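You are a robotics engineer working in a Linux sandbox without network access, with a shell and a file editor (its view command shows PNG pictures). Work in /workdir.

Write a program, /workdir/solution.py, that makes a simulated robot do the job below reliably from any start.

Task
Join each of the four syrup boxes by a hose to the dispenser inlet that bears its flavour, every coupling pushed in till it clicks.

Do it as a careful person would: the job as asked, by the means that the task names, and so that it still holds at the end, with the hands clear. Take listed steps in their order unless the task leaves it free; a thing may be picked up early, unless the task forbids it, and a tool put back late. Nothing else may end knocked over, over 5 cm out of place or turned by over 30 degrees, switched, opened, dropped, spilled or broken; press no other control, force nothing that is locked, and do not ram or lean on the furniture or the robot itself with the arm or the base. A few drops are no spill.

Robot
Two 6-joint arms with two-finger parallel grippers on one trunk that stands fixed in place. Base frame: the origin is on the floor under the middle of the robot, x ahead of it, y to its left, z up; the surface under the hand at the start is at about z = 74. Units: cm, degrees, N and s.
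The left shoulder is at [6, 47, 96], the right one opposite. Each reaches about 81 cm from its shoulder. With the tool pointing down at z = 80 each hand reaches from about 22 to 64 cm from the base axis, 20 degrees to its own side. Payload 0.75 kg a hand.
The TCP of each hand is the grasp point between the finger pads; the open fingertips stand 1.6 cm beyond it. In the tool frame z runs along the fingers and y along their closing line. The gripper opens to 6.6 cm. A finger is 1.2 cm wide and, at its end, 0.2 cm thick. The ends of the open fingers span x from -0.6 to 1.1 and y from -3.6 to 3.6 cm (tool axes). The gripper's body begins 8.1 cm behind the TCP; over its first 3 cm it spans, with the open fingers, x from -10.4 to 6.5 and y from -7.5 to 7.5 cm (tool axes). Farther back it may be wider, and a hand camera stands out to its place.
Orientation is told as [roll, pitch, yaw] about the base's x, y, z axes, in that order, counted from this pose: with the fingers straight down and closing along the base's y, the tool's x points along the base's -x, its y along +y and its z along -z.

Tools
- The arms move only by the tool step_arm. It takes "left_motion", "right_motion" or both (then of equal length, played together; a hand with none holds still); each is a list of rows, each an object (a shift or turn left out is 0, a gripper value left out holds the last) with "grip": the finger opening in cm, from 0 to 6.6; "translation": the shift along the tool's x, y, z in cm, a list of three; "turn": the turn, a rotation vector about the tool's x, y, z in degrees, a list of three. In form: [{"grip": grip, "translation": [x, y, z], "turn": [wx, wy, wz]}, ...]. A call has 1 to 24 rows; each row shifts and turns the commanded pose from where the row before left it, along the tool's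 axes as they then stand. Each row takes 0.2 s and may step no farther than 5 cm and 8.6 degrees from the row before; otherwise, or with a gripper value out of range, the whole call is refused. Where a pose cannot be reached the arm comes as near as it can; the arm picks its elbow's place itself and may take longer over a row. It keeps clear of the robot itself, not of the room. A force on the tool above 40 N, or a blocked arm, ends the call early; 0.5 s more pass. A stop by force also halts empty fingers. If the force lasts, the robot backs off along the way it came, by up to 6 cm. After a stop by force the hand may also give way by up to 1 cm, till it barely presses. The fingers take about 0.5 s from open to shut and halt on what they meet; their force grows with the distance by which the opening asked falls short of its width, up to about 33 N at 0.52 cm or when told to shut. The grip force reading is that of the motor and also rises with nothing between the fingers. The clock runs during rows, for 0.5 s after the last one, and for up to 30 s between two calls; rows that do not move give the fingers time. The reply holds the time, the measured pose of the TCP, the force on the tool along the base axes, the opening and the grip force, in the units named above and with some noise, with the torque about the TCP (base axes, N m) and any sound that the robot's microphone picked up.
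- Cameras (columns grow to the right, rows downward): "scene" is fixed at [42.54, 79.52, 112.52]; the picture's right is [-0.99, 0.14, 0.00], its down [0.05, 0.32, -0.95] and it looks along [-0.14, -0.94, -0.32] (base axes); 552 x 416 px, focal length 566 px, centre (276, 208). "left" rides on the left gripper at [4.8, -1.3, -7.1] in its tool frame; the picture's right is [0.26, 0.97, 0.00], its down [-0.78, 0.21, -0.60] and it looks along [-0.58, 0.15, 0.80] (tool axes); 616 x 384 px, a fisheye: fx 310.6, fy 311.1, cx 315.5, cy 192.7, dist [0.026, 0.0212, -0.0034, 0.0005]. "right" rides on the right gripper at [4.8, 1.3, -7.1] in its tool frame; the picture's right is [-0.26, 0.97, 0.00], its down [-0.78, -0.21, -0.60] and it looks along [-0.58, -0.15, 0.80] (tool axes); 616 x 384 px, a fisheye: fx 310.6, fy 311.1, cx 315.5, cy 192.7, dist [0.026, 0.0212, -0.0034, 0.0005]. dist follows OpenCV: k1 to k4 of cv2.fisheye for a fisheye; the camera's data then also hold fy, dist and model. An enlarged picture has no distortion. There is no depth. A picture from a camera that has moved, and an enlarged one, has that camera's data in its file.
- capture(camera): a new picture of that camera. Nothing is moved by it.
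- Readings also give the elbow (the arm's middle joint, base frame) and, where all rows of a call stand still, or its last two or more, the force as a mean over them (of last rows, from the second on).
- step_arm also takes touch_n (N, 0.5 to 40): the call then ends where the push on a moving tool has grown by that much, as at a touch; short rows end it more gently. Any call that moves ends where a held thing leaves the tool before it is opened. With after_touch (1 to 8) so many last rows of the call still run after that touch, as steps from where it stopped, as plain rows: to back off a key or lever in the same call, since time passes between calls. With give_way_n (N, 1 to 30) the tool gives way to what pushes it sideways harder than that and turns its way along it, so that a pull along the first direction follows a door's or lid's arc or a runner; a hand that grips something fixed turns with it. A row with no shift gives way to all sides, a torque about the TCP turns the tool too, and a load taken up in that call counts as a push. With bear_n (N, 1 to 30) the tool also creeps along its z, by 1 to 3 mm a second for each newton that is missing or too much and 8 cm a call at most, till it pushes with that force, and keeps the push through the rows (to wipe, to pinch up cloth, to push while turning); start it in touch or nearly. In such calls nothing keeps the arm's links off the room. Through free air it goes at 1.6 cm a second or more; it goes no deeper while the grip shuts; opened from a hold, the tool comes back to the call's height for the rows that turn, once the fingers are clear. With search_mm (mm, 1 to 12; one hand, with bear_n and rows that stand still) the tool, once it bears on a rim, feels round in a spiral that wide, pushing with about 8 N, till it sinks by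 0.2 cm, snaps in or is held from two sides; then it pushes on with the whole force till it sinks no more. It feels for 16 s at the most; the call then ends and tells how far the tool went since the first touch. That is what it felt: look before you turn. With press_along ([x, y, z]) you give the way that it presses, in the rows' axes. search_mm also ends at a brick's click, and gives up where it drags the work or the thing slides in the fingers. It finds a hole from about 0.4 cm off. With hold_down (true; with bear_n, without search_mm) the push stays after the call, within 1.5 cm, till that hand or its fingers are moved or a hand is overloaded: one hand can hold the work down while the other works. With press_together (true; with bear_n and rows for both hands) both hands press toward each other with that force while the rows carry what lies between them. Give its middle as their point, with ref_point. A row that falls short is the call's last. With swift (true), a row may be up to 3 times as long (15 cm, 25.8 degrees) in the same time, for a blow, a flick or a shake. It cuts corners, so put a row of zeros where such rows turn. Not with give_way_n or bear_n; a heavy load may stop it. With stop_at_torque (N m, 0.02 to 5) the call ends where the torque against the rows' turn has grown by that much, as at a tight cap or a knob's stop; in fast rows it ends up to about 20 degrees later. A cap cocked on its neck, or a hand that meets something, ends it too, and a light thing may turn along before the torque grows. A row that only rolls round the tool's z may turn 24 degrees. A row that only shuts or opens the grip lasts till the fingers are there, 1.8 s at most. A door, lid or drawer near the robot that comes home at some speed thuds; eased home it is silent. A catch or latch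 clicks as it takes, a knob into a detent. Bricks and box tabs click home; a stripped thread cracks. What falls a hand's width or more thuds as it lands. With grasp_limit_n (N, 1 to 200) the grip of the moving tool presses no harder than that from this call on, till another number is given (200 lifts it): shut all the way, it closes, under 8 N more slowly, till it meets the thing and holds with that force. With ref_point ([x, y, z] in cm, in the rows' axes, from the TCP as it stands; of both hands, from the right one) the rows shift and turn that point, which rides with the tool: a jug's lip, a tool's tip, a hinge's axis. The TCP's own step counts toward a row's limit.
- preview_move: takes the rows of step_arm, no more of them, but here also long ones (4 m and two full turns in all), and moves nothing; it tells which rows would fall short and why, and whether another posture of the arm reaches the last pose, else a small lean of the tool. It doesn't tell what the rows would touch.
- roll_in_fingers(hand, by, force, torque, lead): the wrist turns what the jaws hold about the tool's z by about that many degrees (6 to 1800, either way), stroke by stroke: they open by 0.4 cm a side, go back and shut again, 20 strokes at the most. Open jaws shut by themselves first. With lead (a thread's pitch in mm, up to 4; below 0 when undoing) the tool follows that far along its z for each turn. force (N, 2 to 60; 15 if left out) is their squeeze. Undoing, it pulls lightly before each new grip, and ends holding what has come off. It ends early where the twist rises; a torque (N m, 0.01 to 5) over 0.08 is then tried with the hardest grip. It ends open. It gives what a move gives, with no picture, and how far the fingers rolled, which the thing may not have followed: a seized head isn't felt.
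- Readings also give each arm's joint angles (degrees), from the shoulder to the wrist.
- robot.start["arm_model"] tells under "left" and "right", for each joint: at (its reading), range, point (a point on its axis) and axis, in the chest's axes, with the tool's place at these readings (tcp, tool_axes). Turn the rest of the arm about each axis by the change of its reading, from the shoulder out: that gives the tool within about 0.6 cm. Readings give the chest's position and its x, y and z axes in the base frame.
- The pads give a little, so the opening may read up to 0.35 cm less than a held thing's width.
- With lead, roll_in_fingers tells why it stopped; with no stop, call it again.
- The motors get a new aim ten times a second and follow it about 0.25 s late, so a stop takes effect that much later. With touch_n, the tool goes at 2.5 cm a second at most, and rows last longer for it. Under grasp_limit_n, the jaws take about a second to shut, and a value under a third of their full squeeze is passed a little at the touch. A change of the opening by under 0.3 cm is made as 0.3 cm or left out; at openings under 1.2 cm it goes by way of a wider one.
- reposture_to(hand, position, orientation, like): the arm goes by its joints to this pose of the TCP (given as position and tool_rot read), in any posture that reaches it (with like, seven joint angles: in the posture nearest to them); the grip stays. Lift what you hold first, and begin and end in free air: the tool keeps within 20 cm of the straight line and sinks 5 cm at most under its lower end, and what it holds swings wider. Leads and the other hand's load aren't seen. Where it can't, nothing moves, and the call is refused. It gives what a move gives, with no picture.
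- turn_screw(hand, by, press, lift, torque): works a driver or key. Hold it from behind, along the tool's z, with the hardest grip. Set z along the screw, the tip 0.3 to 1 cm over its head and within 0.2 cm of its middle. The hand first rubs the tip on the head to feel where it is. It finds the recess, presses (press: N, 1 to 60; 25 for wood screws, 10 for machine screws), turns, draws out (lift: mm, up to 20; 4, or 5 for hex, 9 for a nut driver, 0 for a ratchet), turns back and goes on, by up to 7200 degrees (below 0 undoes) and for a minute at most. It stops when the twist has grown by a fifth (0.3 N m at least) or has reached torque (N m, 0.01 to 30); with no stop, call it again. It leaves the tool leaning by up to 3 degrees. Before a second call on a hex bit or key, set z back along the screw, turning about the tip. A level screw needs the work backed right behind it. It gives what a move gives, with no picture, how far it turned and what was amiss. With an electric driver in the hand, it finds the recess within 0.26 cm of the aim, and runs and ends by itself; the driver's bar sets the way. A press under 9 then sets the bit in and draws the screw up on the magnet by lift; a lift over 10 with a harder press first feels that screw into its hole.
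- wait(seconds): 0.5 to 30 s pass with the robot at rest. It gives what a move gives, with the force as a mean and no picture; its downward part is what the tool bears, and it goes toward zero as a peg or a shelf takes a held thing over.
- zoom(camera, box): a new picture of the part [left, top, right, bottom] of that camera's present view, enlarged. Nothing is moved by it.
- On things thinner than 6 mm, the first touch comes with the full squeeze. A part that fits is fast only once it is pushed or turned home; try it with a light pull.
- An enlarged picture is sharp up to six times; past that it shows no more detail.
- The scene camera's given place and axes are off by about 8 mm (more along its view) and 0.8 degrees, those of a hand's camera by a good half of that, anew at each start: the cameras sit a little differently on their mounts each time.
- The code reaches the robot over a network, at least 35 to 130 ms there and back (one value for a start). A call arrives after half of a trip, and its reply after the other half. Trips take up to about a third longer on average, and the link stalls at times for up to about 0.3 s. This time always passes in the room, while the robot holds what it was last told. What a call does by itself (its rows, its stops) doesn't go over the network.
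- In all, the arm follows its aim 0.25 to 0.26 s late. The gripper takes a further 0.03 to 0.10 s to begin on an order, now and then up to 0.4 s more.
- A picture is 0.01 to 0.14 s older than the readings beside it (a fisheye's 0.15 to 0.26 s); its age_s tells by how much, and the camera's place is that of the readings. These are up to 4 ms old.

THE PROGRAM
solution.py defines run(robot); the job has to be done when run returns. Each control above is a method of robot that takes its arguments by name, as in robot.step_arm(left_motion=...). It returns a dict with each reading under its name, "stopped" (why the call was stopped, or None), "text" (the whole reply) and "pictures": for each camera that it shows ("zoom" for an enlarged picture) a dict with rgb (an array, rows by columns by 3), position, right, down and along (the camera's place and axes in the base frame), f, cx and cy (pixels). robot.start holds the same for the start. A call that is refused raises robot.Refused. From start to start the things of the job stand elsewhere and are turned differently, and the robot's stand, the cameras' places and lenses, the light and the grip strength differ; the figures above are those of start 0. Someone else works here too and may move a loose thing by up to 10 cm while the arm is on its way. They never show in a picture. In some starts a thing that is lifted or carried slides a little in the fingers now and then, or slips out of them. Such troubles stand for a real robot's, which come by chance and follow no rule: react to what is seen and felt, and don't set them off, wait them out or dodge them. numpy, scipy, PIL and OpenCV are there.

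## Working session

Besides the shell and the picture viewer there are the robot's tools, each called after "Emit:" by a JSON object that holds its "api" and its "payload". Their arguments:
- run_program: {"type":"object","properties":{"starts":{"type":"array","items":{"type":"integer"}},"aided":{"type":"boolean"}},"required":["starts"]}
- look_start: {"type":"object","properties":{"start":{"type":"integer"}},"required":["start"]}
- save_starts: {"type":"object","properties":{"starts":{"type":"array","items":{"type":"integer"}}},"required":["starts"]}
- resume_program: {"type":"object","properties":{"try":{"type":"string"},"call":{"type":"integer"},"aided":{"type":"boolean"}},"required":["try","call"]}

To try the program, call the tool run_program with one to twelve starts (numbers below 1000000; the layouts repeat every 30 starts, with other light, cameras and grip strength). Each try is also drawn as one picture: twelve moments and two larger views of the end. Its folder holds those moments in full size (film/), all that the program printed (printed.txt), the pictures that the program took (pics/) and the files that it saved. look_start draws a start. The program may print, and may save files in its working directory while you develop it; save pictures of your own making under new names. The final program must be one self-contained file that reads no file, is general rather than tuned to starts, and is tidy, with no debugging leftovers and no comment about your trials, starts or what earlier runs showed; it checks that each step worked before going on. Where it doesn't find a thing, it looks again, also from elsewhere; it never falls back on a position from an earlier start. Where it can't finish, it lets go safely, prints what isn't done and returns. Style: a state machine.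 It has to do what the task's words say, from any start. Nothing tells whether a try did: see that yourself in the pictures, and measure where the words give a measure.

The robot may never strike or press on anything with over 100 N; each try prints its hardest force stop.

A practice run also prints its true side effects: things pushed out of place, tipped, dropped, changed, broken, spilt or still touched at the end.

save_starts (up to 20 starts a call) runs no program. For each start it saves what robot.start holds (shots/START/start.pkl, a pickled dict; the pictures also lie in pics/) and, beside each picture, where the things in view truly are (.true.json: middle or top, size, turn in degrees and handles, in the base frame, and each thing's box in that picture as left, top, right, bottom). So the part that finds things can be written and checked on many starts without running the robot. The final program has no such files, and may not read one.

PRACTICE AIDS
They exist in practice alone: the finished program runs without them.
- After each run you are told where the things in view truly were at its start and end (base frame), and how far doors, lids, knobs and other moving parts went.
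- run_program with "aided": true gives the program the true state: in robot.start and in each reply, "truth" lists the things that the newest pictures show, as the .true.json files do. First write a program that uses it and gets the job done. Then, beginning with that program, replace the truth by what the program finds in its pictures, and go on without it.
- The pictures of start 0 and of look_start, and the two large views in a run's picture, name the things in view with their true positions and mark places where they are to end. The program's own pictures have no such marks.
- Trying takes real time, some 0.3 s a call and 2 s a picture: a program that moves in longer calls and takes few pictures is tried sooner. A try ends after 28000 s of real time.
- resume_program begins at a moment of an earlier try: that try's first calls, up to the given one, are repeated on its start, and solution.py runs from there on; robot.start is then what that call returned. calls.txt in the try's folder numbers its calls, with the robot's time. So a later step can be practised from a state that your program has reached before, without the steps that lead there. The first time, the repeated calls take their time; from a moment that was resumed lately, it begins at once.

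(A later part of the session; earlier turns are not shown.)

```bash
cd /workdir; cat dev/parts/g_job*; cat dev/dbg.py dev/build.sh dev/ed.py
```

```text
# ------------------------------------------------------------------ the job

class Job:
    """A state machine: each state is a method that returns the next one.

    A hose goes to its box first and is then traced from there to its other end, which goes to the inlet.
    A coupling that no one hand can both pick and plug is first laid down where one can.
    """
    MOST_ROUNDS = 45

    def __init__(self, robot):
        self.robot = robot
        self.arms = {arm.side: arm for arm in (Arm(robot, 'left'), Arm(robot, 'right'))}
        self.corrections = {side: np.eye(3) for side in self.arms}
        self.sockets, self.side_of, self.order, self.plugged = {}, {}, [], set()
        self.rounds = self.attempt = 0
        self.arm = self.taker = self.survey = self.target = None
        self.coupling = self.grasp = self.held = self.socket = self.roll = self.after_pick = self.tug = None
        self.start_afresh()

    def start_afresh(self):
        """Forgets what went wrong with the last target."""
        self.failed_grasps, self.phantoms, self.covered, self.failed_ways = [], [], [], []
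        self.shifts = self.drags = self.doubts = self.regrips = 0
        self.doubtful, self.hint, self.plugging = False, None, None

    def run(self):
        state = self.find_the_sockets
        while state is not None:
            note(f'[{max(a.reply["time"] for a in self.arms.values()):.0f}]', state.__name__)
            try:
                state = state()
            except (Setback, self.robot.Refused) as trouble:
                note('SETBACK', state.__name__, trouble)
                self.attempt += 1
                state = self.recover(state, trouble)

    def recover(self, failed, trouble):
        """The state that follows on a setback."""
        if failed in (self.go_to_coupling, self.pick):
            self.failed_grasps.append((self.coupling, self.grasp))
        if isinstance(trouble, Covered):
            self.covered.append(self.coupling)
        if failed in (self.carry, self.insert, self.press, self.regrip):
            self.failed_ways.append((self.arm, self.grasp.tilt))
            if self.plugging and self.plugging.inside:
                return self.regrip if self.regrips < 3 else self.release
            if 0.3 < self.arm.opening < 2.1:
                return self.put_down
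        if failed == self.release:
            return self.look if self.order else self.find_the_sockets
        return None if failed == self.finish else self.release

    def use(self, arm):
        """Makes this the working arm, with the other out of its way."""
        if arm is not self.arm:
            other = self.arms[-arm.side]
            other.travel(Pose(np.array([30, 42 * other.side, 104]), hand_axes(X, 0)))
            self.arm = arm

    def survey_side(self, side):
        self.use(self.arms[side])
        pictures = look_over(self.arm, middle_of_inlets(self.sockets)[1], self.attempt)
        keep('survey', pictures, self, side)
        self.survey = Survey(side, pictures, self.corrections[side], self.sockets, self.plugged)
        self.sockets = self.survey.sockets

    def amend(self, surveyed, found):
        """Lets what the hand has found from nearby correct this survey and the later ones of its side."""
        self.survey.amend(surveyed, found)
        self.corrections[self.survey.side], self.sockets = self.survey.correction, self.survey.sockets

    @property
    def anchor(self):
        """The socket that holds the other end of the hose for the target, or None."""
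        return next((key for key in self.plugged if key[0] == self.target[0]), None)

    @property
    def spare_hose(self):
        """Whether a loose hose lies on the target's side besides the one for the target."""
        begun = {flavour for flavour, _ in self.plugged} | {self.target[0]}
        return any(side == self.survey.side and flavour not in begun for flavour, side in self.side_of.items())

    def best_drag(self, hose):
        """How to park the hose for the outer box, if the target's is this `hose`; None if that is not called for."""
        survey = self.survey
        if not self.anchor and (not self.spare_hose or survey.is_slipping(hose)):
            wanted, others = [hose], np.zeros((0, 3))
        else:
            # A hose that lies behind the first one is left until that is plugged in and lies on it.
            wanted = [other for other in sorted(survey.second_hoses(hose), key=lambda other: other.cost)[:int(self.spare_hose)]
                      if other.cost < UNTRACED and (self.anchor or survey.seclusion(other) > survey.seclusion(hose))]
            others = hose.path
        wanted = [other for other in wanted if len(other.path) > 0.7 * HOSE_LENGTH and not survey.is_parked(other)]
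        if not wanted or self.drags >= 3:
            return None
        return cheapest(drags(wanted[0], others, self.arms[survey.side], survey, self.failed_grasps))

    def best_fetch(self, hoses):
        """How to bring the end of the likeliest hose that allows it into the open; None if none does."""
        survey, anchor = self.survey, self.survey.plugged.get(self.anchor)
        for hose in [hose for hose in hoses[:3] if hose.cost < hoses[0].cost + 8 or not self.anchor]:
            places = self.places_for(hose.end)
            fetch = cheapest(fetch for arm in self.arms.values()
                             for fetch in fetches(hose, arm, survey, places, anchor, self.failed_grasps))
            if fetch is not None:
                return fetch
        return None

    def places_for(self, coupling):
        return resting_places(self.survey, self.taker, min(2 * self.shifts + 3, 8), coupling, self.survey.plugged.get(self.anchor))

    def candidates(self):
        """The hoses whose ends may serve for the target, the best first."""
        survey, spare_hose = self.survey, self.spare_hose
        hoses = survey.far_ends(self.anchor, self.hint, spare_hose) if self.anchor else survey.first_ends(spare_hose)
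        hoses = [hose.dearer(8 * (1 - survey.certainty(hose.end)) * sum(distance(hose.end, place) < 3 for place in self.phantoms))
                 for hose in hoses]
        hoses.sort(key=lambda hose: hose.cost)
        note('  ends', *[f'{hose.cost:.1f}@{hose.end.at(3)[:2]}' for hose in hoses[:4]])
        keep('ends', self, hoses)
        rivals = [hose for hose in hoses[1:] if hose.cost < hoses[0].cost + 4
                  and (distance(hose.end, hoses[0].end) > 7 or survey.certainty(hose.end) > 0)]
        known = hoses and self.hint and self.hint.weight == SURE and distance(self.hint.place, hoses[0].end) < 4.5
        self.doubtful = bool(self.anchor and spare_hose and self.doubts < 3 and rivals and not known)
        return hoses

    # ---- states

    def find_the_sockets(self):
        self.rounds += 1
        if self.rounds > 4:
            return self.finish
        found = {}
        for side, arm in self.arms.items():
            self.use(arm)
            found[side] = find_sockets(socket_map(look_over(arm, 0, self.attempt)))
        both = [key for key in found[1] if key in found[-1] and key[1] == 'inlet']
        offset = np.median([found[1][key].origin - found[-1][key].origin for key in both], 0)
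        middle = middle_of_inlets({**found[1], **found[-1]})[1]
        for key in itertools.product(FLAVOURS, ('box', 'inlet')):
            lines = [(side, sockets[key].shifted(-side * offset / 2)) for side, sockets in found.items() if key in sockets]
            if not lines:
                raise Setback(f'the {key[0]} {key[1]} is not to be seen')
            side, self.sockets[key] = max(lines, key=lambda item: item[0] * (item[1].origin[1] - middle))
        return self.settle_the_order

    def settle_the_order(self):
        middle = middle_of_inlets(self.sockets)[1]
        aside = {flavour: self.sockets[flavour, 'box'].origin[1] - middle for flavour in FLAVOURS}
        self.side_of = {flavour: int(np.sign(aside[flavour])) for flavour in FLAVOURS}
        # The inner boxes come first, and of each pair the one whose hose has to change hands, while there is room for that.
        by_distance = sorted(FLAVOURS, key=lambda flavour: abs(aside[flavour]))
        flavours = sorted(FLAVOURS, key=lambda flavour: (flavour in by_distance[2:], aside[flavour] * (middle + 2) > 0, abs(aside[flavour])))
        self.order = [(flavour, kind) for kind in ('box', 'inlet') for flavour in flavours[:2]]
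        self.order += itertools.product(flavours[2:], ('box', 'inlet'))
        return self.look

    def look(self):
        self.rounds += 1
        self.target = next((key for key in self.order if key not in self.plugged), None)
        if self.target is None or self.rounds > self.MOST_ROUNDS:
            return self.finish
        self.survey_side(self.side_of[self.target[0]])
        if self.survey.empty_sockets():
            note('EMPTY', self.survey.empty_sockets())
            self.plugged -= self.survey.empty_sockets()
            return self.look
        return self.choose

    def choose(self):
        """Settles which hand takes which coupling how, and whether that goes to the socket or to another place first."""
        survey, hoses = self.survey, self.candidates()
        plugging = {(arm, tilt): plugging_roll(arm, survey, self.target, self.sockets[self.target], nominal_hold(tilt), 1)
                    for arm in self.arms.values() for tilt in (25, 35)}
        plugging = {way: found[0] + 2 * self.failed_ways.count(way) for way, found in plugging.items() if found is not None}
        note('  target', self.target, {(a.name, t): round(c, 1) for (a, t), c in plugging.items()})
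        if not plugging or not hoses:
            raise Setback('no coupling is to be seen' if plugging else 'no hand reaches the socket')
        self.taker, least = min(plugging, key=plugging.get)[0], min(plugging.values())
        ways = [(cost - least, arm, [grasp for grasp in PLUGGING_GRASPS if grasp.tilt == tilt], self.carry)
                for (arm, tilt), cost in plugging.items() if not self.doubtful]
        ways += [(8 if arm is self.taker else 10, arm, SHIFTING_GRASPS, self.put_down) for arm in self.arms.values()]
        plans = []
        for hose, (cost, arm, grasps, then) in itertools.product(hoses[:1] if self.anchor else hoses, ways):
            found = best_grasp(arm, survey, hose.end, grasps, self.failed_grasps)
            if found is not None:
                cost += 20 * sum(distance(hose.end, place) < 3 or survey.certainty(hose.end) < 0.4 for place in self.covered)
                plans.append((hose.cost + cost + found[0], hose, arm, found[1], then))
        best = cheapest(plans)
        self.tug = self.best_drag(best[1] if best else hoses[0])
        if self.tug is not None:
            self.drags += 1
            return self.settle_on(self.tug.arm, self.tug.stretch, self.tug.grasp, self.draw_free)
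        self.doubts += self.doubtful
        if self.doubtful and self.doubts == 1:
            raise Setback('it is not clear which coupling ends the hose')
        if best is None or best[0] > hoses[0].cost + 20:
            self.tug = self.best_fetch(hoses)
            if self.tug is not None and (best is None or self.tug.cost + 14 < best[0]):
                return self.settle_on(self.tug.arm, self.tug.stretch, self.tug.grasp, self.draw_free)
        if best is None:
            raise Setback('no coupling can be grasped')
        _, hose, arm, grasp, then = best
        return self.settle_on(arm, hose.end, grasp, then)

    def settle_on(self, arm, coupling, grasp, after_pick):
        self.coupling, self.grasp, self.after_pick = coupling, grasp, after_pick
        note('  plan', 0.0, arm.name, self.coupling, self.grasp, self.after_pick.__name__, 'doubtful' * int(self.doubtful))
        keep('plan', self, arm)
        self.use(arm)
        return self.go_to_coupling

    def go_to_coupling(self):
        found = approach(self.arm, self.survey, self.coupling, self.grasp)
        if not self.grasp.on_hose:
            self.amend(self.coupling.at(COUPLING.middle), found.at(COUPLING.middle))
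        self.coupling = found
        return self.pick

    def pick(self):
        self.held = take(self.arm, self.coupling, self.grasp)
        if not self.grasp.on_hose:
            lift(self.arm, self.held, self.grasp)
        return self.after_pick

    def draw_free(self):
        """Tugs at the hose. The next look tells what that has done; a further tug will take hold elsewhere."""
        self.failed_grasps.append((self.coupling, self.grasp))
        self.phantoms, self.covered, self.hint = self.phantoms + self.covered, [], self.tug.hint or self.hint
        pull(self.arm, self.tug)
        return self.release

    def carry(self):
        """Brings the coupling to above the socket, and finds the socket and the roll of the hand for it."""
        arm, (flavour, kind), guess = self.arm, self.target, self.sockets[self.target]
        way = plugging_roll(arm, self.survey, self.target, guess, nominal_hold(self.grasp.tilt), 0)
        if way is None:
            raise Setback('the socket is out of reach')
        arm.renew_aim()
        self.held, self.socket = find_socket(arm, self.held, flavour, guess, way[1])
        check_grip(arm, self.grasp)
        note('  guess', self.socket.origin - guess.origin)
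        if kind == 'inlet':
            self.amend(guess.origin, self.socket.origin)
        else:
            self.sockets[self.target] = Line(np.r_[self.socket.origin[:2], SOCKET_HEIGHT], unit(self.socket.axis * LEVEL))
        way = plugging_roll(arm, self.survey, self.target, self.socket, self.held, 0)
        note('  roll', way, 'place', -self.held.origin @ self.held.axis, 'tilt', tilt_of(self.held))
        if way is None or -self.held.origin @ self.held.axis < 2.45 or tilt_of(self.held) > 45:
            raise Setback('the coupling cannot be plugged in as it lies in the fingers')
        self.roll = way[1]
        if kind == 'box' and not self.spare_hose:
            # The hose's other end hangs under the hand; it is set down aside, where it will stay clear of the plug.
            aside = plugging_pose(self.held, self.socket, 5.5, self.roll).shifted(UP - 5 * self.survey.side * Y)
            if arm.reaches(aside) and self.survey.obstacles.hand_clearance(aside, 2) > 1:
                arm.travel(aside, step=3)
        return self.insert

    def insert(self):
        self.plugging = Plugging(self.arm, self.held, self.socket, self.target[0], self.roll)
        self.plugging.rehearse()
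        return self.press

    def press(self):
        for _ in range(3):
            if not self.plugging.inside:
                self.plugging.line_up()
            if self.plugging.press_home():
                self.plugged.add(self.target)
                self.start_afresh()
                note('PLUGGED', self.target)
                return self.release
        raise Setback('the coupling does not click')

    def regrip(self):
        self.regrips += 1
        self.plugging.take_again()
        return self.press

    def put_down(self):
        arm, survey = self.arm, self.survey
        if arm.pose.position[2] < CARRY_HEIGHT - 3:
            back = arm.aim.shifted(3 * self.held.to_base(arm.aim).axis)
            arm.follow([back, back.raised_to(CARRY_HEIGHT)], step=2)
        place, pose = best_laying(arm, survey, self.grasp, self.places_for(self.coupling))
        self.hint, self.shifts = Hint(place, 0 if self.doubtful else SURE), self.shifts + 1
        lay_down(arm, pose)
        return self.release

    def release(self):
        self.plugging = None
        let_go(self.arm)
        return self.look if self.order else self.find_the_sockets

    def finish(self):
        for side in self.arms:
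            self.use(self.arms[side])
        keep('final', self)
        for flavour, kind in itertools.product(FLAVOURS, ('box', 'inlet')):
            if (flavour, kind) not in self.plugged:
                print(f'Not done: no coupling has clicked into the {flavour} {kind}.')


def run(robot):
    Job(robot).run()
# ---- development helpers
import pickle
np.set_printoptions(precision=2, suppress=True, linewidth=220)
def fmt(a):
    if isinstance(a, Line): return f'L({a.origin} {a.axis})'
    if isinstance(a, (float, np.floating)): return f'{a:.2f}'
    return str(a)
def note(*a):
    with open('log.txt', 'a') as f: print(*[fmt(x) for x in a], f'#{_count[0]}', file=f)
_count = [0]
def save_img(name, rgb):
    _count[0] += 1
    cv2.imwrite(f'd{_count[0]:03d}_{name}.jpg', rgb[..., ::-1], [1, 88])
def draw_fit(picture, shape, line, text=''):
    im = (255 * (picture.rgb / 255.) ** 0.7).astype('u1').copy()
    im[~picture.clear, 2] = 120
    for u in picture.project(shape.outline(line, picture.eye)[0]):
        if np.isfinite(u).all() and np.abs(u).max() < 5000: cv2.circle(im, (int(u[0]), int(u[1])), 1, (255, 0, 0), -1)
    cv2.putText(im, text, (5, 40), 0, 0.8, (255, 255, 0), 2)
    return im
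_locate, _refine, _inside = locate, refine, [0]
def locate(picture, shape, *a, **k):
    _inside[0] = 1; r = _locate(picture, shape, *a, **k); _inside[0] = 0
    if r[1] < 0.65 and shape in (SOCKET, COUPLING):
        st = {**{k: v for k, v in picture.__dict__.items() if k not in ('log', 'rgb', 'clear')}, 'rgb': cv2.imencode('.png', picture.rgb)[1], 'clear': np.packbits(picture.clear)}
        pickle.dump((st, shape is SOCKET, tuple(a[0])), open(f'l{_count[0] + 1:03d}.pkl', 'wb'))
    save_img('loc_' + ('S' if shape is SOCKET else 'C'), draw_fit(picture, shape, r[0], f'{r[1]:.2f}')); return r
def refine(picture, shape, *a, **k):
    r = _refine(picture, shape, *a, **k)
    if not _inside[0]: save_img('ref_' + ('S' if shape is SOCKET else 'C'), draw_fit(picture, shape, r[0], f'{r[1]:.2f}'))
    return r
def truth_marks(things, C=None, S=None):
    C = [] if C is None else C; S = {} if S is None else S
    for t in things:
        if t['name'] == 'syrup hose': hose = t
        if 'coupling' in t['name']:
            c = np.array(t['centre']); k = np.array(hose['corners']); d = np.linalg.norm(k - c, axis=1); a = unit(k[d.argmin()] - c)
            if d.min() < 3.2 and not any(np.linalg.norm(o.at(2.85) - c) < 1 for o in C): C.append(Line(c - 2.85 * a, a))
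        if 'box' in t['name']:
            a = heading(np.radians(t['yaw'] + 90)); S[t['name'].split()[0], 'box'] = Line(np.array([*t['centre'][:2], 78.2]) - 11.6 * a, a)
        if 'disp' in t['name']:
            for n, dy in zip(('mint', 'lemon', 'grape', 'peach'), (7.5, 2.5, -2.5, -7.5)): S[n, 'inlet'] = Line(np.array([t['centre'][0] - 11.6, t['centre'][1] + dy, 78.2]), X)
    return C, S

def topdown(m, im=None, k=2):
    if im is None: im=np.clip(np.exp(m.log)-15,0,255).astype('u1')
    elif im.ndim==2: im=np.dstack([(np.clip(im,0,1)*255).astype('u1')]*3)
    out=cv2.resize(np.ascontiguousarray(np.swapaxes(im,0,1)[::-1,::-1]),None,fx=k,fy=k)
    def px(p):
        c=(np.asarray(p)[...,:2]-m.low)/m.CELL*k
        return np.stack([out.shape[1]-c[...,1],out.shape[0]-c[...,0]],-1).round().astype(int)
    return out,px
_kept = {}
def draw_survey(s, ends=(), coupling=None, text=''):
    im, px = topdown(s.map, k=1.5)
    for k, l in s.sockets.items(): cv2.line(im, px(s.map.image_of(l.origin)), px(s.map.image_of(l.at(2))), (0, 0, 0), 1)
    for c in s.loose: cv2.circle(im, px(c.at(3.1)), 1 + int(2.5 * s.certainty(c)), (0, 160, 0), -1)
    cv2.line(im, px([s.edge, -99]), px([s.edge, 99]), (255, 128, 0), 1)
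    for hose, col in zip(ends[:2], ((255, 0, 0), (0, 0, 255))):
        if len(hose.path) > 1: cv2.polylines(im, [px(hose.path)], False, col, 1)
    for _, path, end, cost in ends[:3]:
        cv2.putText(im, f'{cost:.0f}', px(end.at(-1.5)), 0, .5, (255, 255, 0), 1)
    if coupling is not None: cv2.circle(im, px(coupling.at(3.1)), 13, (255, 0, 255), 1)
    cv2.putText(im, text, (5, im.shape[0] - 8), 0, .55, (255, 255, 0), 2)
    return im
_truths = []
_picture = Arm.picture
def _pic(self):
    r = self.robot.capture(camera=self.name); _truths.append(r.get('truth')); del _truths[:-5]
    return self.develop(r['pictures'][self.name])
Arm.picture = _pic
def true_hoses(truths):
    H = {}
    for t in truths:
        if isinstance(t, dict): t = t.get('things') or sum([v for v in t.values() if isinstance(v, list)], [])
        hose = None
        for x in t or []:
            if x['name'] == 'syrup hose':
                c = np.array(x['centre']); hose = next((k for k in H if np.linalg.norm(c - k) < 0.6), tuple(c)); H.setdefault(hose, [])
            if 'coupling' in x['name'] and hose is not None and not any(np.linalg.norm(np.array(x['centre']) - o) < 0.6 for o in H[hose]): H[hose].append(np.array(x['centre']))
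    return list(H.values())
def judge(j):
    H = _kept.get('truth')
    if not H or j.grasp.on_hose: return ''
    p = j.coupling.at(2.85); d, h, c = min(((np.linalg.norm((c - p)[:2]) + 3 * (c[2] > 77.5), i, k) for i, h in enumerate(H) for k, c in enumerate(h)))
    other = [o for k, o in enumerate(H[h]) if k != c]; low = [o for h in H for o in h if o[2] < 73]
    good = (other and np.linalg.norm(other[0] - j.survey.plugged[j.anchor].at(2.85)) < 5) if j.anchor else not (other and other[0][2] > 77.9)
    return f'true {d:.1f} ' + ('' if good and d < 4.5 else 'WRONG ') + ('LOW' if low else '')
def keep(what, *a):
    if what == 'survey':
        pictures, j, side = a; _count[0] += 1; _kept.pop('ends', None); _kept['truth'] = true_hoses(_truths)
        state = [{**{k: v for k, v in p.__dict__.items() if k not in ('log', 'rgb', 'clear')}, 'rgb': cv2.imencode('.png', p.rgb)[1], 'clear': np.packbits(p.clear)} for p in pictures]
        pickle.dump(dict(pictures=state, known={k: tuple(v) for k, v in j.sockets.items()}, plugged=set(j.plugged), side=side, truth=_kept['truth'], correction=j.corrections[side],
                         target=j.target, hint=j.hint and (tuple(j.hint.place), j.hint.weight)), open(f's{_count[0]:03d}.pkl', 'wb'))
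        note('  survey', f's{_count[0]:03d}')
    if what == 'ends': _kept['ends'] = a[1]
    if what == 'plan':
        j, arm = a; note('  judge', judge(j))
        im = draw_survey(j.survey, _kept.get('ends', ()), j.coupling, f'{_count[0] + 1} {j.target[0]} {j.target[1]} {arm.name} {j.after_pick.__name__}')
        if j.grasp.on_hose:
            px = topdown(j.survey.map, k=1.5)[1]; t = j.tug; g = t.stretch.at(3.1); cv2.polylines(im, [px([g] + [p.position for p in t.way])], False, (0, 255, 255), 2); t.hint and cv2.line(im, px(t.hint.place.at(1)), px(t.hint.place.at(5.7)), (0, 255, 0), 2)
        save_img('map', im)
    if what == 'above':
        area, c, off = a; im, px = topdown(area, k=3); cv2.line(im, px(c.shifted(off).origin), px(c.shifted(off).at(5.7)), (255, 0, 0), 1); save_img('above', im)
    if what == 'final':
        j = a[0]; print('rounds', j.rounds, 'setbacks', j.attempt, 'plugged', len(j.plugged)); pairs = set()
        for side in (1, -1):
            try:
                j.survey_side(side); save_img('map', draw_survey(j.survey, text='final'))
                for h in _kept['truth']:
                    keys = [min(j.sockets, key=lambda k: np.linalg.norm(j.sockets[k].at(-1.4) - c)) if abs(c[2] - 78.2) < 0.25 else ('loose', '') for c in h]
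                    if len(keys) == 2: pairs.add(' '.join(sorted(k[0][:2] + k[1][:1] for k in keys)))
            except Setback as e: note('final', e)
        note('PAIRS', sorted(pairs)); j.use(j.arms[1])

Job.MOST_ROUNDS = 32
_recover = Job.recover
def _rec(self, *a):
    if self.attempt >= 10: self.rounds = 99
    return _recover(self, *a)
Job.recover = _rec
#!/bin/bash
# build.sh [extra files...] -> solution.py
cd /workdir; cat dev/parts/*.py "$@" > solution.py
def _p(f):
    f += '' if f.endswith('.py') else '.py'
    return f if f.startswith('/') else '/workdir/dev/'+('parts/' if f[1]=='_' else '')+f
def sub(f, a, b, n=1):
    p=_p(f); s=open(p).read()
    assert a in s, (f,a[:60]); open(p,'w').write(s.replace(a,b,n))
def between(f,a,b,new):
    p=_p(f); s=open(p).read(); i=s.index(a); j=s.index(b,i) if b else len(s); open(p,'w').write(s[:i]+new+s[j:])
```

```bash
cd /workdir; cat tmp/lay2.py; cat dev/off.py; cat tmp/cap2.py; cat dev/mkres.py dev/res.py; cat dev/maps.py; cat dev/sum.py; ls tmp | head -80
```

```text
exec(open('/workdir/dev/hs.py').read())
tiles=[]
for s in range(30):
    S,H=layout(s); mid=middle_of_inlets(S); xf,yd=mid[:2]
    im=np.full((150,440,3),255,'u1'); px=lambda p:np.int32(np.stack([220-(np.asarray(p)[...,1]-yd)*3.6,25+(xf-np.asarray(p)[...,0])*3.6],-1))
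    cv2.line(im,px([xf-29,yd-70]),px([xf-29,yd+70]),(0,140,255),1)
    for side in (1,-1):
        for k,(a,b,bend) in enumerate(H[side]):
            n=unit((a-b)*LEVEL)*2.6; u=unit(((a+b)/2-bend)*LEVEL)*2.6
            cv2.polylines(im,[px([a,bend+n+u,bend+.7*n+.3*u,bend,bend-.7*n+.3*u,bend-n+u,b])],False,[(0,0,200),(200,0,0)][k],2)
            for c in (a,b): cv2.circle(im,px(c),4,(0,0,0),-1)
    for l in S.values(): cv2.circle(im,px(l.origin),4,(0,150,0),-1)
    cv2.putText(im,f'{s} xf{xf:.0f} yd{yd:.0f}',(3,14),0,.5,(200,0,0),1); cv2.rectangle(im,(0,0),(439,149),(180,180,180)); tiles.append(im)
cv2.imwrite('tmp/v.png',np.vstack([np.hstack(tiles[i:i+5]) for i in range(0,30,5)]))
import glob,json,os,sys,pickle,types,time
exec(''.join(open(f).read() for f in sorted(glob.glob('/workdir/dev/parts/*.py'))))
_d=open('/workdir/dev/dbg.py').read()
exec(_d.split('_locate, _refine')[0]); exec('def truth_marks'+_d.split('def truth_marks')[1].split('_truths = []')[0])
note=lambda *a: print(*[fmt(x) for x in a])
def keep(what,*a):
    if what=='ends': _kept['ends']=a[1]
sys.path.insert(0,'/workdir/dev')
from show import sheet
def load(f):
    d=json.load(open(f.replace('.png','.json'))); d['rgb']=cv2.imread(f)[...,::-1].copy(); return Picture(d)
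def views_of(f, h):
    out=[]
    for v in pickle.load(open(f,'rb'))[h]:
        p=Picture(v['data']); pose=Pose(*v['pose']); p.eye-=pose.axes@v['error']; p.leave_out(Fingers(v['opening']),pose); out.append(p)
    return out
def survey_of(f):
    d=pickle.load(open(f,'rb')); P=[]
    for st in d['pictures']:
        p=Picture.__new__(Picture); p.__dict__.update(st); p.rgb=cv2.imdecode(st['rgb'],1); p.clear=np.unpackbits(st['clear'])[:p.rgb[...,0].size].reshape(p.rgb.shape[:2]).astype(bool)
        p.log=np.log(cv2.GaussianBlur(p.rgb.astype('f4'), (0, 0), 0.8) + 15); P.append(p)
    known={k:Line(*v) for k,v in d['known'].items()} or find_sockets(socket_map(P))
    s=Survey(d['side'],P,d.get('correction',np.eye(3)),known,[k for k in d['plugged'] if k in known]); s.d=d; return s
def arms_of(start):
    r=types.SimpleNamespace(start=pickle.load(open(f'/workdir/shots/{start%30}/start.pkl','rb')))
    return {1:Arm(r,'left'),-1:Arm(r,'right')}
def picture_of(st):
    p=Picture.__new__(Picture); p.__dict__.update(st); p.rgb=cv2.imdecode(st['rgb'],1); p.clear=np.unpackbits(st['clear'])[:p.rgb[...,0].size].reshape(p.rgb.shape[:2]).astype(bool)
    p.log=np.log(cv2.GaussianBlur(p.rgb.astype('f4'), (0, 0), 0.8) + 15); return p

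_look = Job.look
def _lk(self):
    if len(self.plugged) >= 2: self.rounds = 99
    return _look(self)
_lk.__name__ = 'look'; Job.look = _lk
"""mkres.py ROUNDS 029s1:157 ... : builds a solution that resumes at those surveys; prints the resume arguments"""
import sys,re,glob,os
cases={}
for a in sys.argv[2:]:
    run,n=a.split(':'); run=run.replace('s','_start'); L=open(f'/workdir/runs/{run}/log.txt').read().split('\n')
    i=max(i for i,l in enumerate(L) if l.startswith('  survey s') and int(l.split()[1][1:])<=int(n)); f=L[i].split()[1]
    t=next(float(re.match(r'\[(\d+)\]',l).group(1)) for l in L[i::-1] if re.match(r'\[\d+\] look',l))
    C=[l.split() for l in open(f'/workdir/runs/{run}/calls.txt')]; c=min(C,key=lambda c:abs(float(c[1])-t))
    cases[float(c[1])]=(f'/workdir/runs/{run}/{f}.pkl',int(run.split('start')[1])); print(run,c[0],f)
open('/workdir/tmp/xr.py','w').write(f'''
CASES={cases!r}
Job.MOST_ROUNDS={sys.argv[1]}
def run(robot):
    now=robot.start; f,st=CASES[min(CASES,key=lambda t:abs(t-now['time']))]; d=pickle.load(open(f,'rb'))
    robot.start=pickle.load(open(f'/workdir/shots/{{st%30}}/start.pkl','rb'))
    j=Job(robot)
    for a in j.arms.values(): a.read(now); a.aim=a.pose; a.renew_aim()
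    j.sockets={{k:Line(*v) for k,v in d['known'].items()}}; j.plugged=set(d['plugged']); j.corrections[d['side']]=d['correction']
    j.hint=d['hint'] and Hint(Line(*d['hint'][0]),d['hint'][1])
    j.find_the_sockets=j.settle_the_order
    j.run()
''')
os.system('/workdir/dev/build.sh dev/dbg.py tmp/xr.py')
def resumed(robot, name, shot):
    now = robot.start
    robot.start = pickle.load(open(f'/workdir/shots/{shot}/start.pkl', 'rb'))
    arm = Arm(robot, name); arm.read(now); arm.aim = arm.pose
    return arm
def heard(arm):
    return (arm.reply['stopped'] or '')[:62], [l for l in arm.reply['text'].split('\n') if l.startswith('heard')]
def torques(arm):
    J = arm.forward(arm.angles)[1]
    return J.T @ np.r_[arm.reply[arm.name + '_force'], 100 * np.array(arm.reply[arm.name + '_torque'])] / 100
"""maps.py RUN:i,j,k ... : sheet of the i-th maps (or #N: last picture of kind map at or before N; dN: that picture)"""
import sys,glob,os
sys.path.insert(0,'/workdir/dev')
from show import sheet,img
fs=[]
for a in sys.argv[3:]:
    run,idx=a.split(':'); run=run.replace('s','_start'); M=sorted(glob.glob(f'/workdir/runs/{run}/d*_map.jpg'))
    for i in idx.split(','):
        if i[0]=='d': fs+=glob.glob(f'/workdir/runs/{run}/d{int(i[1:]):03d}_*')
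        elif i[0]=='#': fs.append([m for m in M if int(os.path.basename(m)[1:4])<=int(i[1:])+1][-1])
        else: fs.append(M[int(i)])
if os.path.exists('/workdir/tmp/v.png'): os.remove('/workdir/tmp/v.png')
sheet([img(f) for f in fs],int(sys.argv[1]),'/workdir/tmp/v.png',int(sys.argv[2]),[f.split('_start')[1].split('_')[0] for f in fs])
"""sum.py RUNPREFIX : one line a round"""
import sys,glob,re
for d in sorted(glob.glob(f'/workdir/runs/{sys.argv[1]}*')):
    print('==',d.split('/')[-1]); row=''; tgt=''; n=0; f=''
    for l in open(d+'/log.txt'):
        l=l.rstrip(); k=l.split('#')[-1]
        if l.startswith('  ends'):
            c=[float(x) for x in re.findall(r'(-?[\d.]+)@',l)]; tgt='m%.0f '%(c[1]-c[0]) if len(c)>1 else 'm- '
        if l.startswith('  target'): tgt=''.join(w[0] for w in re.findall(r"'(\w+)'",l)[:2])+' '+tgt
        if l.startswith('  plan'):
            g=re.search(r'place=([\d.]+), tilt=(\d+), roll=(-?\d+), opening=([\d.]+), backward=(\w)',l).groups()
            row+=f" | {tgt}{l.split()[2][0].upper()}"+('' if 'carry' in l else ' TUG#'+k if 'draw_free' in l else ' shift')+(' ?' if 'doubtful' in l else '')+('' if g[0]=='3.3' and g[4]=='F' or g[0]=='3.1' else f' p{g[0]}'+'b'*(g[4]=='T')); tgt=''; n=0
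        if l.startswith('  judge'): row+=' WRONG#'+k if 'WRONG' in l else ''; row+=' LOW' if 'LOW' in l else ''
        if l.startswith('PAIRS') or l.startswith('EMPTY'): row+=' || '+l
        if l.startswith('   str'): n+=1; f=l.split()[1]
        if l.startswith('PLUGGED'): row+=' OK'+('' if n<13 else f'({n},{f})')
        if l.startswith('SETBACK'): row+=' !!'+tgt+' '.join(w for w in l.split()[1:-1] if w not in('the','is','a','to','be'))[:44]+' #'+k; tgt=''
    print(row)
b1.py
b2.py
blk.py
c.out
cal.pkl
cal0.pkl
cal0.txt
cap2.py
d.log
db.py
e.log
e0.png
e1.png
e1.py
e2.png
e2.py
e3.py
e4.py
e5.py
e6.py
e7.py
e8.py
edge.py
errs.pkl
ev
grip.py
init.pkl
lay.py
lay2.py
lying_cases.pkl
m0.png
m12.png
m16.png
m20.png
m24.png
m28.png
m4.png
m8.png
mont.py
mont2.py
o.txt
probe.py
s1.py
s10.py
s11.py
s12.py
s13.py
s14.py
s2.py
s20.png
s3.py
s4.py
s5.py
s6.py
s7.py
s8.png
s8.py
s9.py
sim
sol_039.py
stage1_inner.pkl
t1.py
t10.py
t11.py
t12.py
t13.py
t14.py
t15.py
t16.py
t2.py
t20.py
t21.py
t22.py
t23.py
t3.py
t30.py
t31.py
t32.py
t33.py
t34.py
```

```bash
cd /workdir; export OMP_NUM_THREADS=1 OPENBLAS_NUM_THREADS=1; python3 tmp/lay2.py; python3 dev/sum.py 047; python3 dev/sum.py 048
```

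```text
== 047_start32
 | gb m15 L TUG#3 | gb m5 L OK | mb m5 R TUG#29 | mb m4 R OK | gi m9 L shift | gi m24 R shift | gi m23 R shift | gi m25 R OK | mi m16 R OK | lb m4 R shift p4.1 !!go_to_coupling coupling does not lie open wh #115 | lb m0 L !!go_to_coupling coupling does not lie open wh #120 | lb m4 L shift p2.2b !!go_to_coupling hoses no longer lie as they d #123 | lb m0 L p2.9 !!go_to_coupling coupling does not lie open wh #128 !!lb m- choose no coupling can grasped #129 | lb m- L !!go_to_coupling hoses no longer lie as they d #132 | lb m0 L shift p2.2b !!go_to_coupling hoses no longer lie as they d #135 | lb m0 L !!go_to_coupling coupling does not lie open wh #140 !!lb m5 choose no coupling can grasped #141 | lb m1 L !!go_to_coupling hoses no longer lie as they d #144 || PAIRS [] #148
== 047_start34
 | mb m12 R TUG#3 | mb m13 R OK | gb m4 L OK | mi m12 L shift | mi m38 L shift | mi m36 L shift | mi m36 L shift | mi m39 L shift | mi m26 L OK | gi m5 L TUG#97 | gi m19 L shift !!release pose out of reach #106 | gi m38 L OK | pb m4 R OK | pi m16 R OK | lb m1 L OK(13,14) | li m10 L p3.9 !!pick finger has come down on something #202 | li m16 L p2.9 OK || PAIRS [] #228
== 047_start35
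 | mb m2 R TUG#3 | mb m1 R OK | gb m6 L TUG#30 | gb m5 L OK | mi m11 R shift | mi m24 L OK | gi m16 L OK | pb m3 R OK | pi m25 R TUG#124 | pi m38 R OK | lb m4 L OK | li m16 L TUG#172 | li m18 L OK || PAIRS [] #198
== 047_start37
 | mb m5 R TUG#3 | mb m8 R !!pick stopped in row 5 (right hand): held thi #13 | mb m11 R p2.9 OK | gb m8 L TUG#35 | gb m9 L OK | mi m17 R shift | mi m40 R !!carry coupling cannot plugged in as it lies  #75 !!mi m1 choose it not clear which coupling ends hose #76 | mi m2 L shift ? | mi m0 L shift ? p2.2 !!go_to_coupling coupling does not lie open wh #86 | mi m2 L TUG#87 !!pick fingers do not hold what they should #91 !!mi m22 choose no coupling can grasped #92 | mi m26 R TUG#93 !!go_to_coupling hose does not lie where it wa #96 | mi m22 R TUG#97 !!go_to_coupling pose out of reach #99 | mi m25 R TUG#100 | mi m24 R TUG#105 | mi m24 R TUG#110 | mi m24 R TUG#115 | mi m22 R TUG#120 | mi m18 R TUG#125 | mi m19 R TUG#130 | mi m20 R TUG#135 | mi m20 R TUG#140 | mi m22 R TUG#145 | mi m20 R TUG#150 | mi m18 R TUG#155 | mi m20 R TUG#160 | mi m18 R TUG#165 | mi m18 R TUG#170 | mi m23 R TUG#175 | mi m18 R TUG#180 || PAIRS [] #188
== 047_start41
 | mb m5 R TUG#3 | mb m4 R OK | gb m9 L TUG#30 | gb m10 L OK | mi m19 R shift | mi m38 L shift | mi m25 L OK | gi m16 L p2.9 OK | pb m4 R OK | pi m26 R TUG#125 | pi m22 R OK | lb m4 L OK | li m28 L TUG#172 | li m36 L OK || PAIRS [] #201
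== 047_start45
 | gb m7 L TUG#3 | gb m12 L OK | mb m6 R TUG#28 | mb m8 R OK | gi m17 R shift p3.3b | gi m37 R shift | gi m28 R OK | mi m25 R shift | mi m23 R OK | lb m4 L OK | li m28 L TUG#137 | li m8 R p2.9 OK(14,12) | pb m4 R OK | pi m30 R p3.9 OK || PAIRS [] #226
== 048_start40
 | gb m14 L TUG#3 | gb m16 L shift p2.2 | gb m10 L OK | mb m2 R OK | gi m5 L shift | gi m42 R OK | mi m11 R TUG#76 | mi m24 R shift p2.2 | mi m57 R TUG#86 | mi m49 R OK | lb m5 L OK | li m0 L TUG#131 !!draw_free hose caught #135 || EMPTY {('lemon', 'box')} #136 | lb m1 L !!carry socket not seen #146 | lb m15 L TUG#147 !!pick fingers do not hold what they should #151 | lb m12 L TUG#152 | lb m12 L p2.9 !!go_to_coupling coupling does not lie open wh #161 | lb m29 L !!go_to_coupling coupling does not lie open wh #166 | lb m14 L !!go_to_coupling coupling does not lie open wh #171 | lb m19 L !!go_to_coupling coupling does not lie open wh #176 | lb m1 L p2.9 !!go_to_coupling coupling does not lie open wh #181 | lb m30 L p2.9 !!go_to_coupling coupling does not lie open wh #186 | lb m11 L !!go_to_coupling coupling does not lie open wh #191 || PAIRS [] #195
== 048_start43
 | gb m12 L TUG#3 | gb m16 L OK | mb m6 R TUG#28 | mb m11 R OK | gi m17 R shift | gi m27 R OK !!mi m8 choose no coupling can grasped #75 !!mi m5 choose no coupling can grasped #76 !!mi m8 choose no coupling can grasped #77 !!mi m5 choose no coupling can grasped #78 !!mi m8 choose no coupling can grasped #79 | mi m4 R TUG#80 | mi m10 R !!go_to_coupling hoses no longer lie as they d #87 | mi m18 R p2.9 OK | lb m2 L OK | li m8 L TUG#129 | li m6 R TUG#134 | li m11 R OK | pb m7 R !!go_to_coupling coupling does not lie open wh #164 | pb m2 R shift p3.3b | pb m8 R TUG#170 !!pick fingers do not hold what they should #174 | pb m11 R OK !!pi m10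 choose no coupling can grasped #198 | pi m1 R p3.9 !!go_to_coupling coupling does not lie open wh #203 || PAIRS [] #207
== 048_start44
 | mb m7 R TUG#3 | mb m10 R OK | gb m1 L OK | mi m19 R shift | mi m27 L OK | gi m14 L TUG#71 | gi m10 L TUG#76 | gi m16 L shift | gi m23 L OK | pb m4 R OK | pi m8 R TUG#129 | pi m19 R shift !!pi m1 choose no coupling can grasped #139 !!pi m2 choose no coupling can grasped #140 | pi m2 R shift !!pick stopped in row 2 (right hand): force on #145 !!pi m3 choose no coupling can grasped #146 !!pi m1 choose no coupling can grasped #147 !!pi m3 choose no coupling can grasped #148 !!pi m1 choose no coupling can grasped #149 !!pi m3 choose no coupling can grasped #150 !!pi m1 choose no coupling can grasped #151 !!pi m3 choose no coupling can grasped #152 || PAIRS [] #156
== 048_start46
 | mb m9 R shift !!go_to_coupling coupling does not lie open wh #7 | mb m3 R TUG#8 | mb m1 R OK | gb m3 L OK | mi m8 R TUG#53 | mi m38 R TUG#58 | mi m37 R TUG#63 | mi m38 R shift | mi m43 L OK | gi m4 L TUG#94 | gi m24 L shift p4.1 | gi m9 L TUG#104 | gi m32 L shift p4.1 | gi m50 L OK | pb m14 R OK | pi m10 R TUG#151 | pi m5 R TUG#156 | pi m35 R OK | lb m6 L OK(25,12) | li m19 L TUG#216 | li m42 L OK || PAIRS [] #243
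== 048_start49
 | mb m16 R TUG#3 | mb m16 R OK | gb m3 L TUG#29 | gb m4 L TUG#34 | gb m4 L OK !!mi m10 choose no coupling can grasped #62 !!mi m6 choose no coupling can grasped #63 !!mi m4 choose it not clear which coupling ends hose #64 !!mi m17 choose no coupling can grasped #65 !!mi m8 choose no coupling can grasped #66 !!mi m6 choose no coupling can grasped #67 !!mi m6 choose no coupling can grasped #68 !!mi m17 choose no coupling can grasped #69 !!mi m8 choose no coupling can grasped #70 !!mi m4 choose no coupling can grasped #71 || PAIRS [] #75
== 048_start50
 | mb m5 R TUG#3 | mb m7 R !!press coupling does not click #63 | mb m3 R !!pick finger has come down on something #68 | mb m3 R p2.9 !!pick finger has come down on something #73 | mb m4 R OK | gb m3 L OK | mi m18 R shift | mi m17 L OK | gi m10 L TUG#140 | gi m30 L TUG#145 | gi m33 L TUG#150 | gi m32 L shift | gi m17 L OK | pb m4 R OK | pi m17 R p2.9 OK | lb m7 L p3.9 !!go_to_coupling coupling does not lie open wh #225 | lb m- L shift p2.2b !!go_to_coupling hoses no longer lie as they d #228 !!lb m0 choose no coupling can grasped #229 | lb m0 L shift p2.2b !!go_to_coupling hoses no longer lie as they d #232 | lb m7 L TUG#233 !!draw_free hose caught #237 | lb m- L shift p2.2b !!go_to_coupling coupling does not lie open wh #242 | lb m- L !!go_to_coupling coupling does not lie open wh #247 || PAIRS [] #251
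== 048_start52
 | mb m5 R TUG#3 | mb m11 R shift p3.3b !!go_to_coupling coupling does not lie open wh #12 | mb m4 R OK | gb m7 L TUG#31 | gb m11 L !!pick stopped in row 8 (left hand): held thin #40 | gb m13 L p2.9 OK | mi m20 R shift | mi m25 R TUG#70 | mi m16 R shift | mi m32 R TUG#80 | mi m22 L p2.9 OK | gi m15 L shift p4.1 | gi m20 R shift | gi m11 R OK | pb m1 R OK | pi m32 R OK | lb m4 L OK !!li m20 choose no hand reaches socket #200 | li m18 L TUG#201 !!li m18 choose no hand reaches socket #206 !!li m15 choose no hand reaches socket #207 !!li m19 choose no hand reaches socket #208 !!li m14 choose no hand reaches socket #209 | li m18 L p3.9 OK || PAIRS [] #237
== 048_start62
 | gb m4 L !!pick finger has come down on something #7 | gb m3 L OK | mb m9 R TUG#30 | mb m12 R OK | gi m12 L shift | gi m39 L !!carry coupling cannot plugged in as it lies  #70 | gi m3 R p2.9 !!go_to_coupling coupling does not lie open wh #75 | gi m13 R TUG#76 | gi m8 R OK | mi m17 R OK | lb m3 L shift p2.2b !!go_to_coupling hoses no longer lie as they d #122 | lb m3 R shift !!go_to_coupling coupling does not lie open wh #127 | lb m- L !!go_to_coupling coupling does not lie open wh #132 | lb m2 L !!go_to_coupling coupling does not lie open wh #137 | lb m3 L shift p3.3b !!go_to_coupling hoses no longer lie as they d #140 | lb m3 R shift !!go_to_coupling coupling does not lie open wh #145 | lb m1 L p2.9 !!go_to_coupling coupling does not lie open wh #150 || PAIRS [] #154
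```

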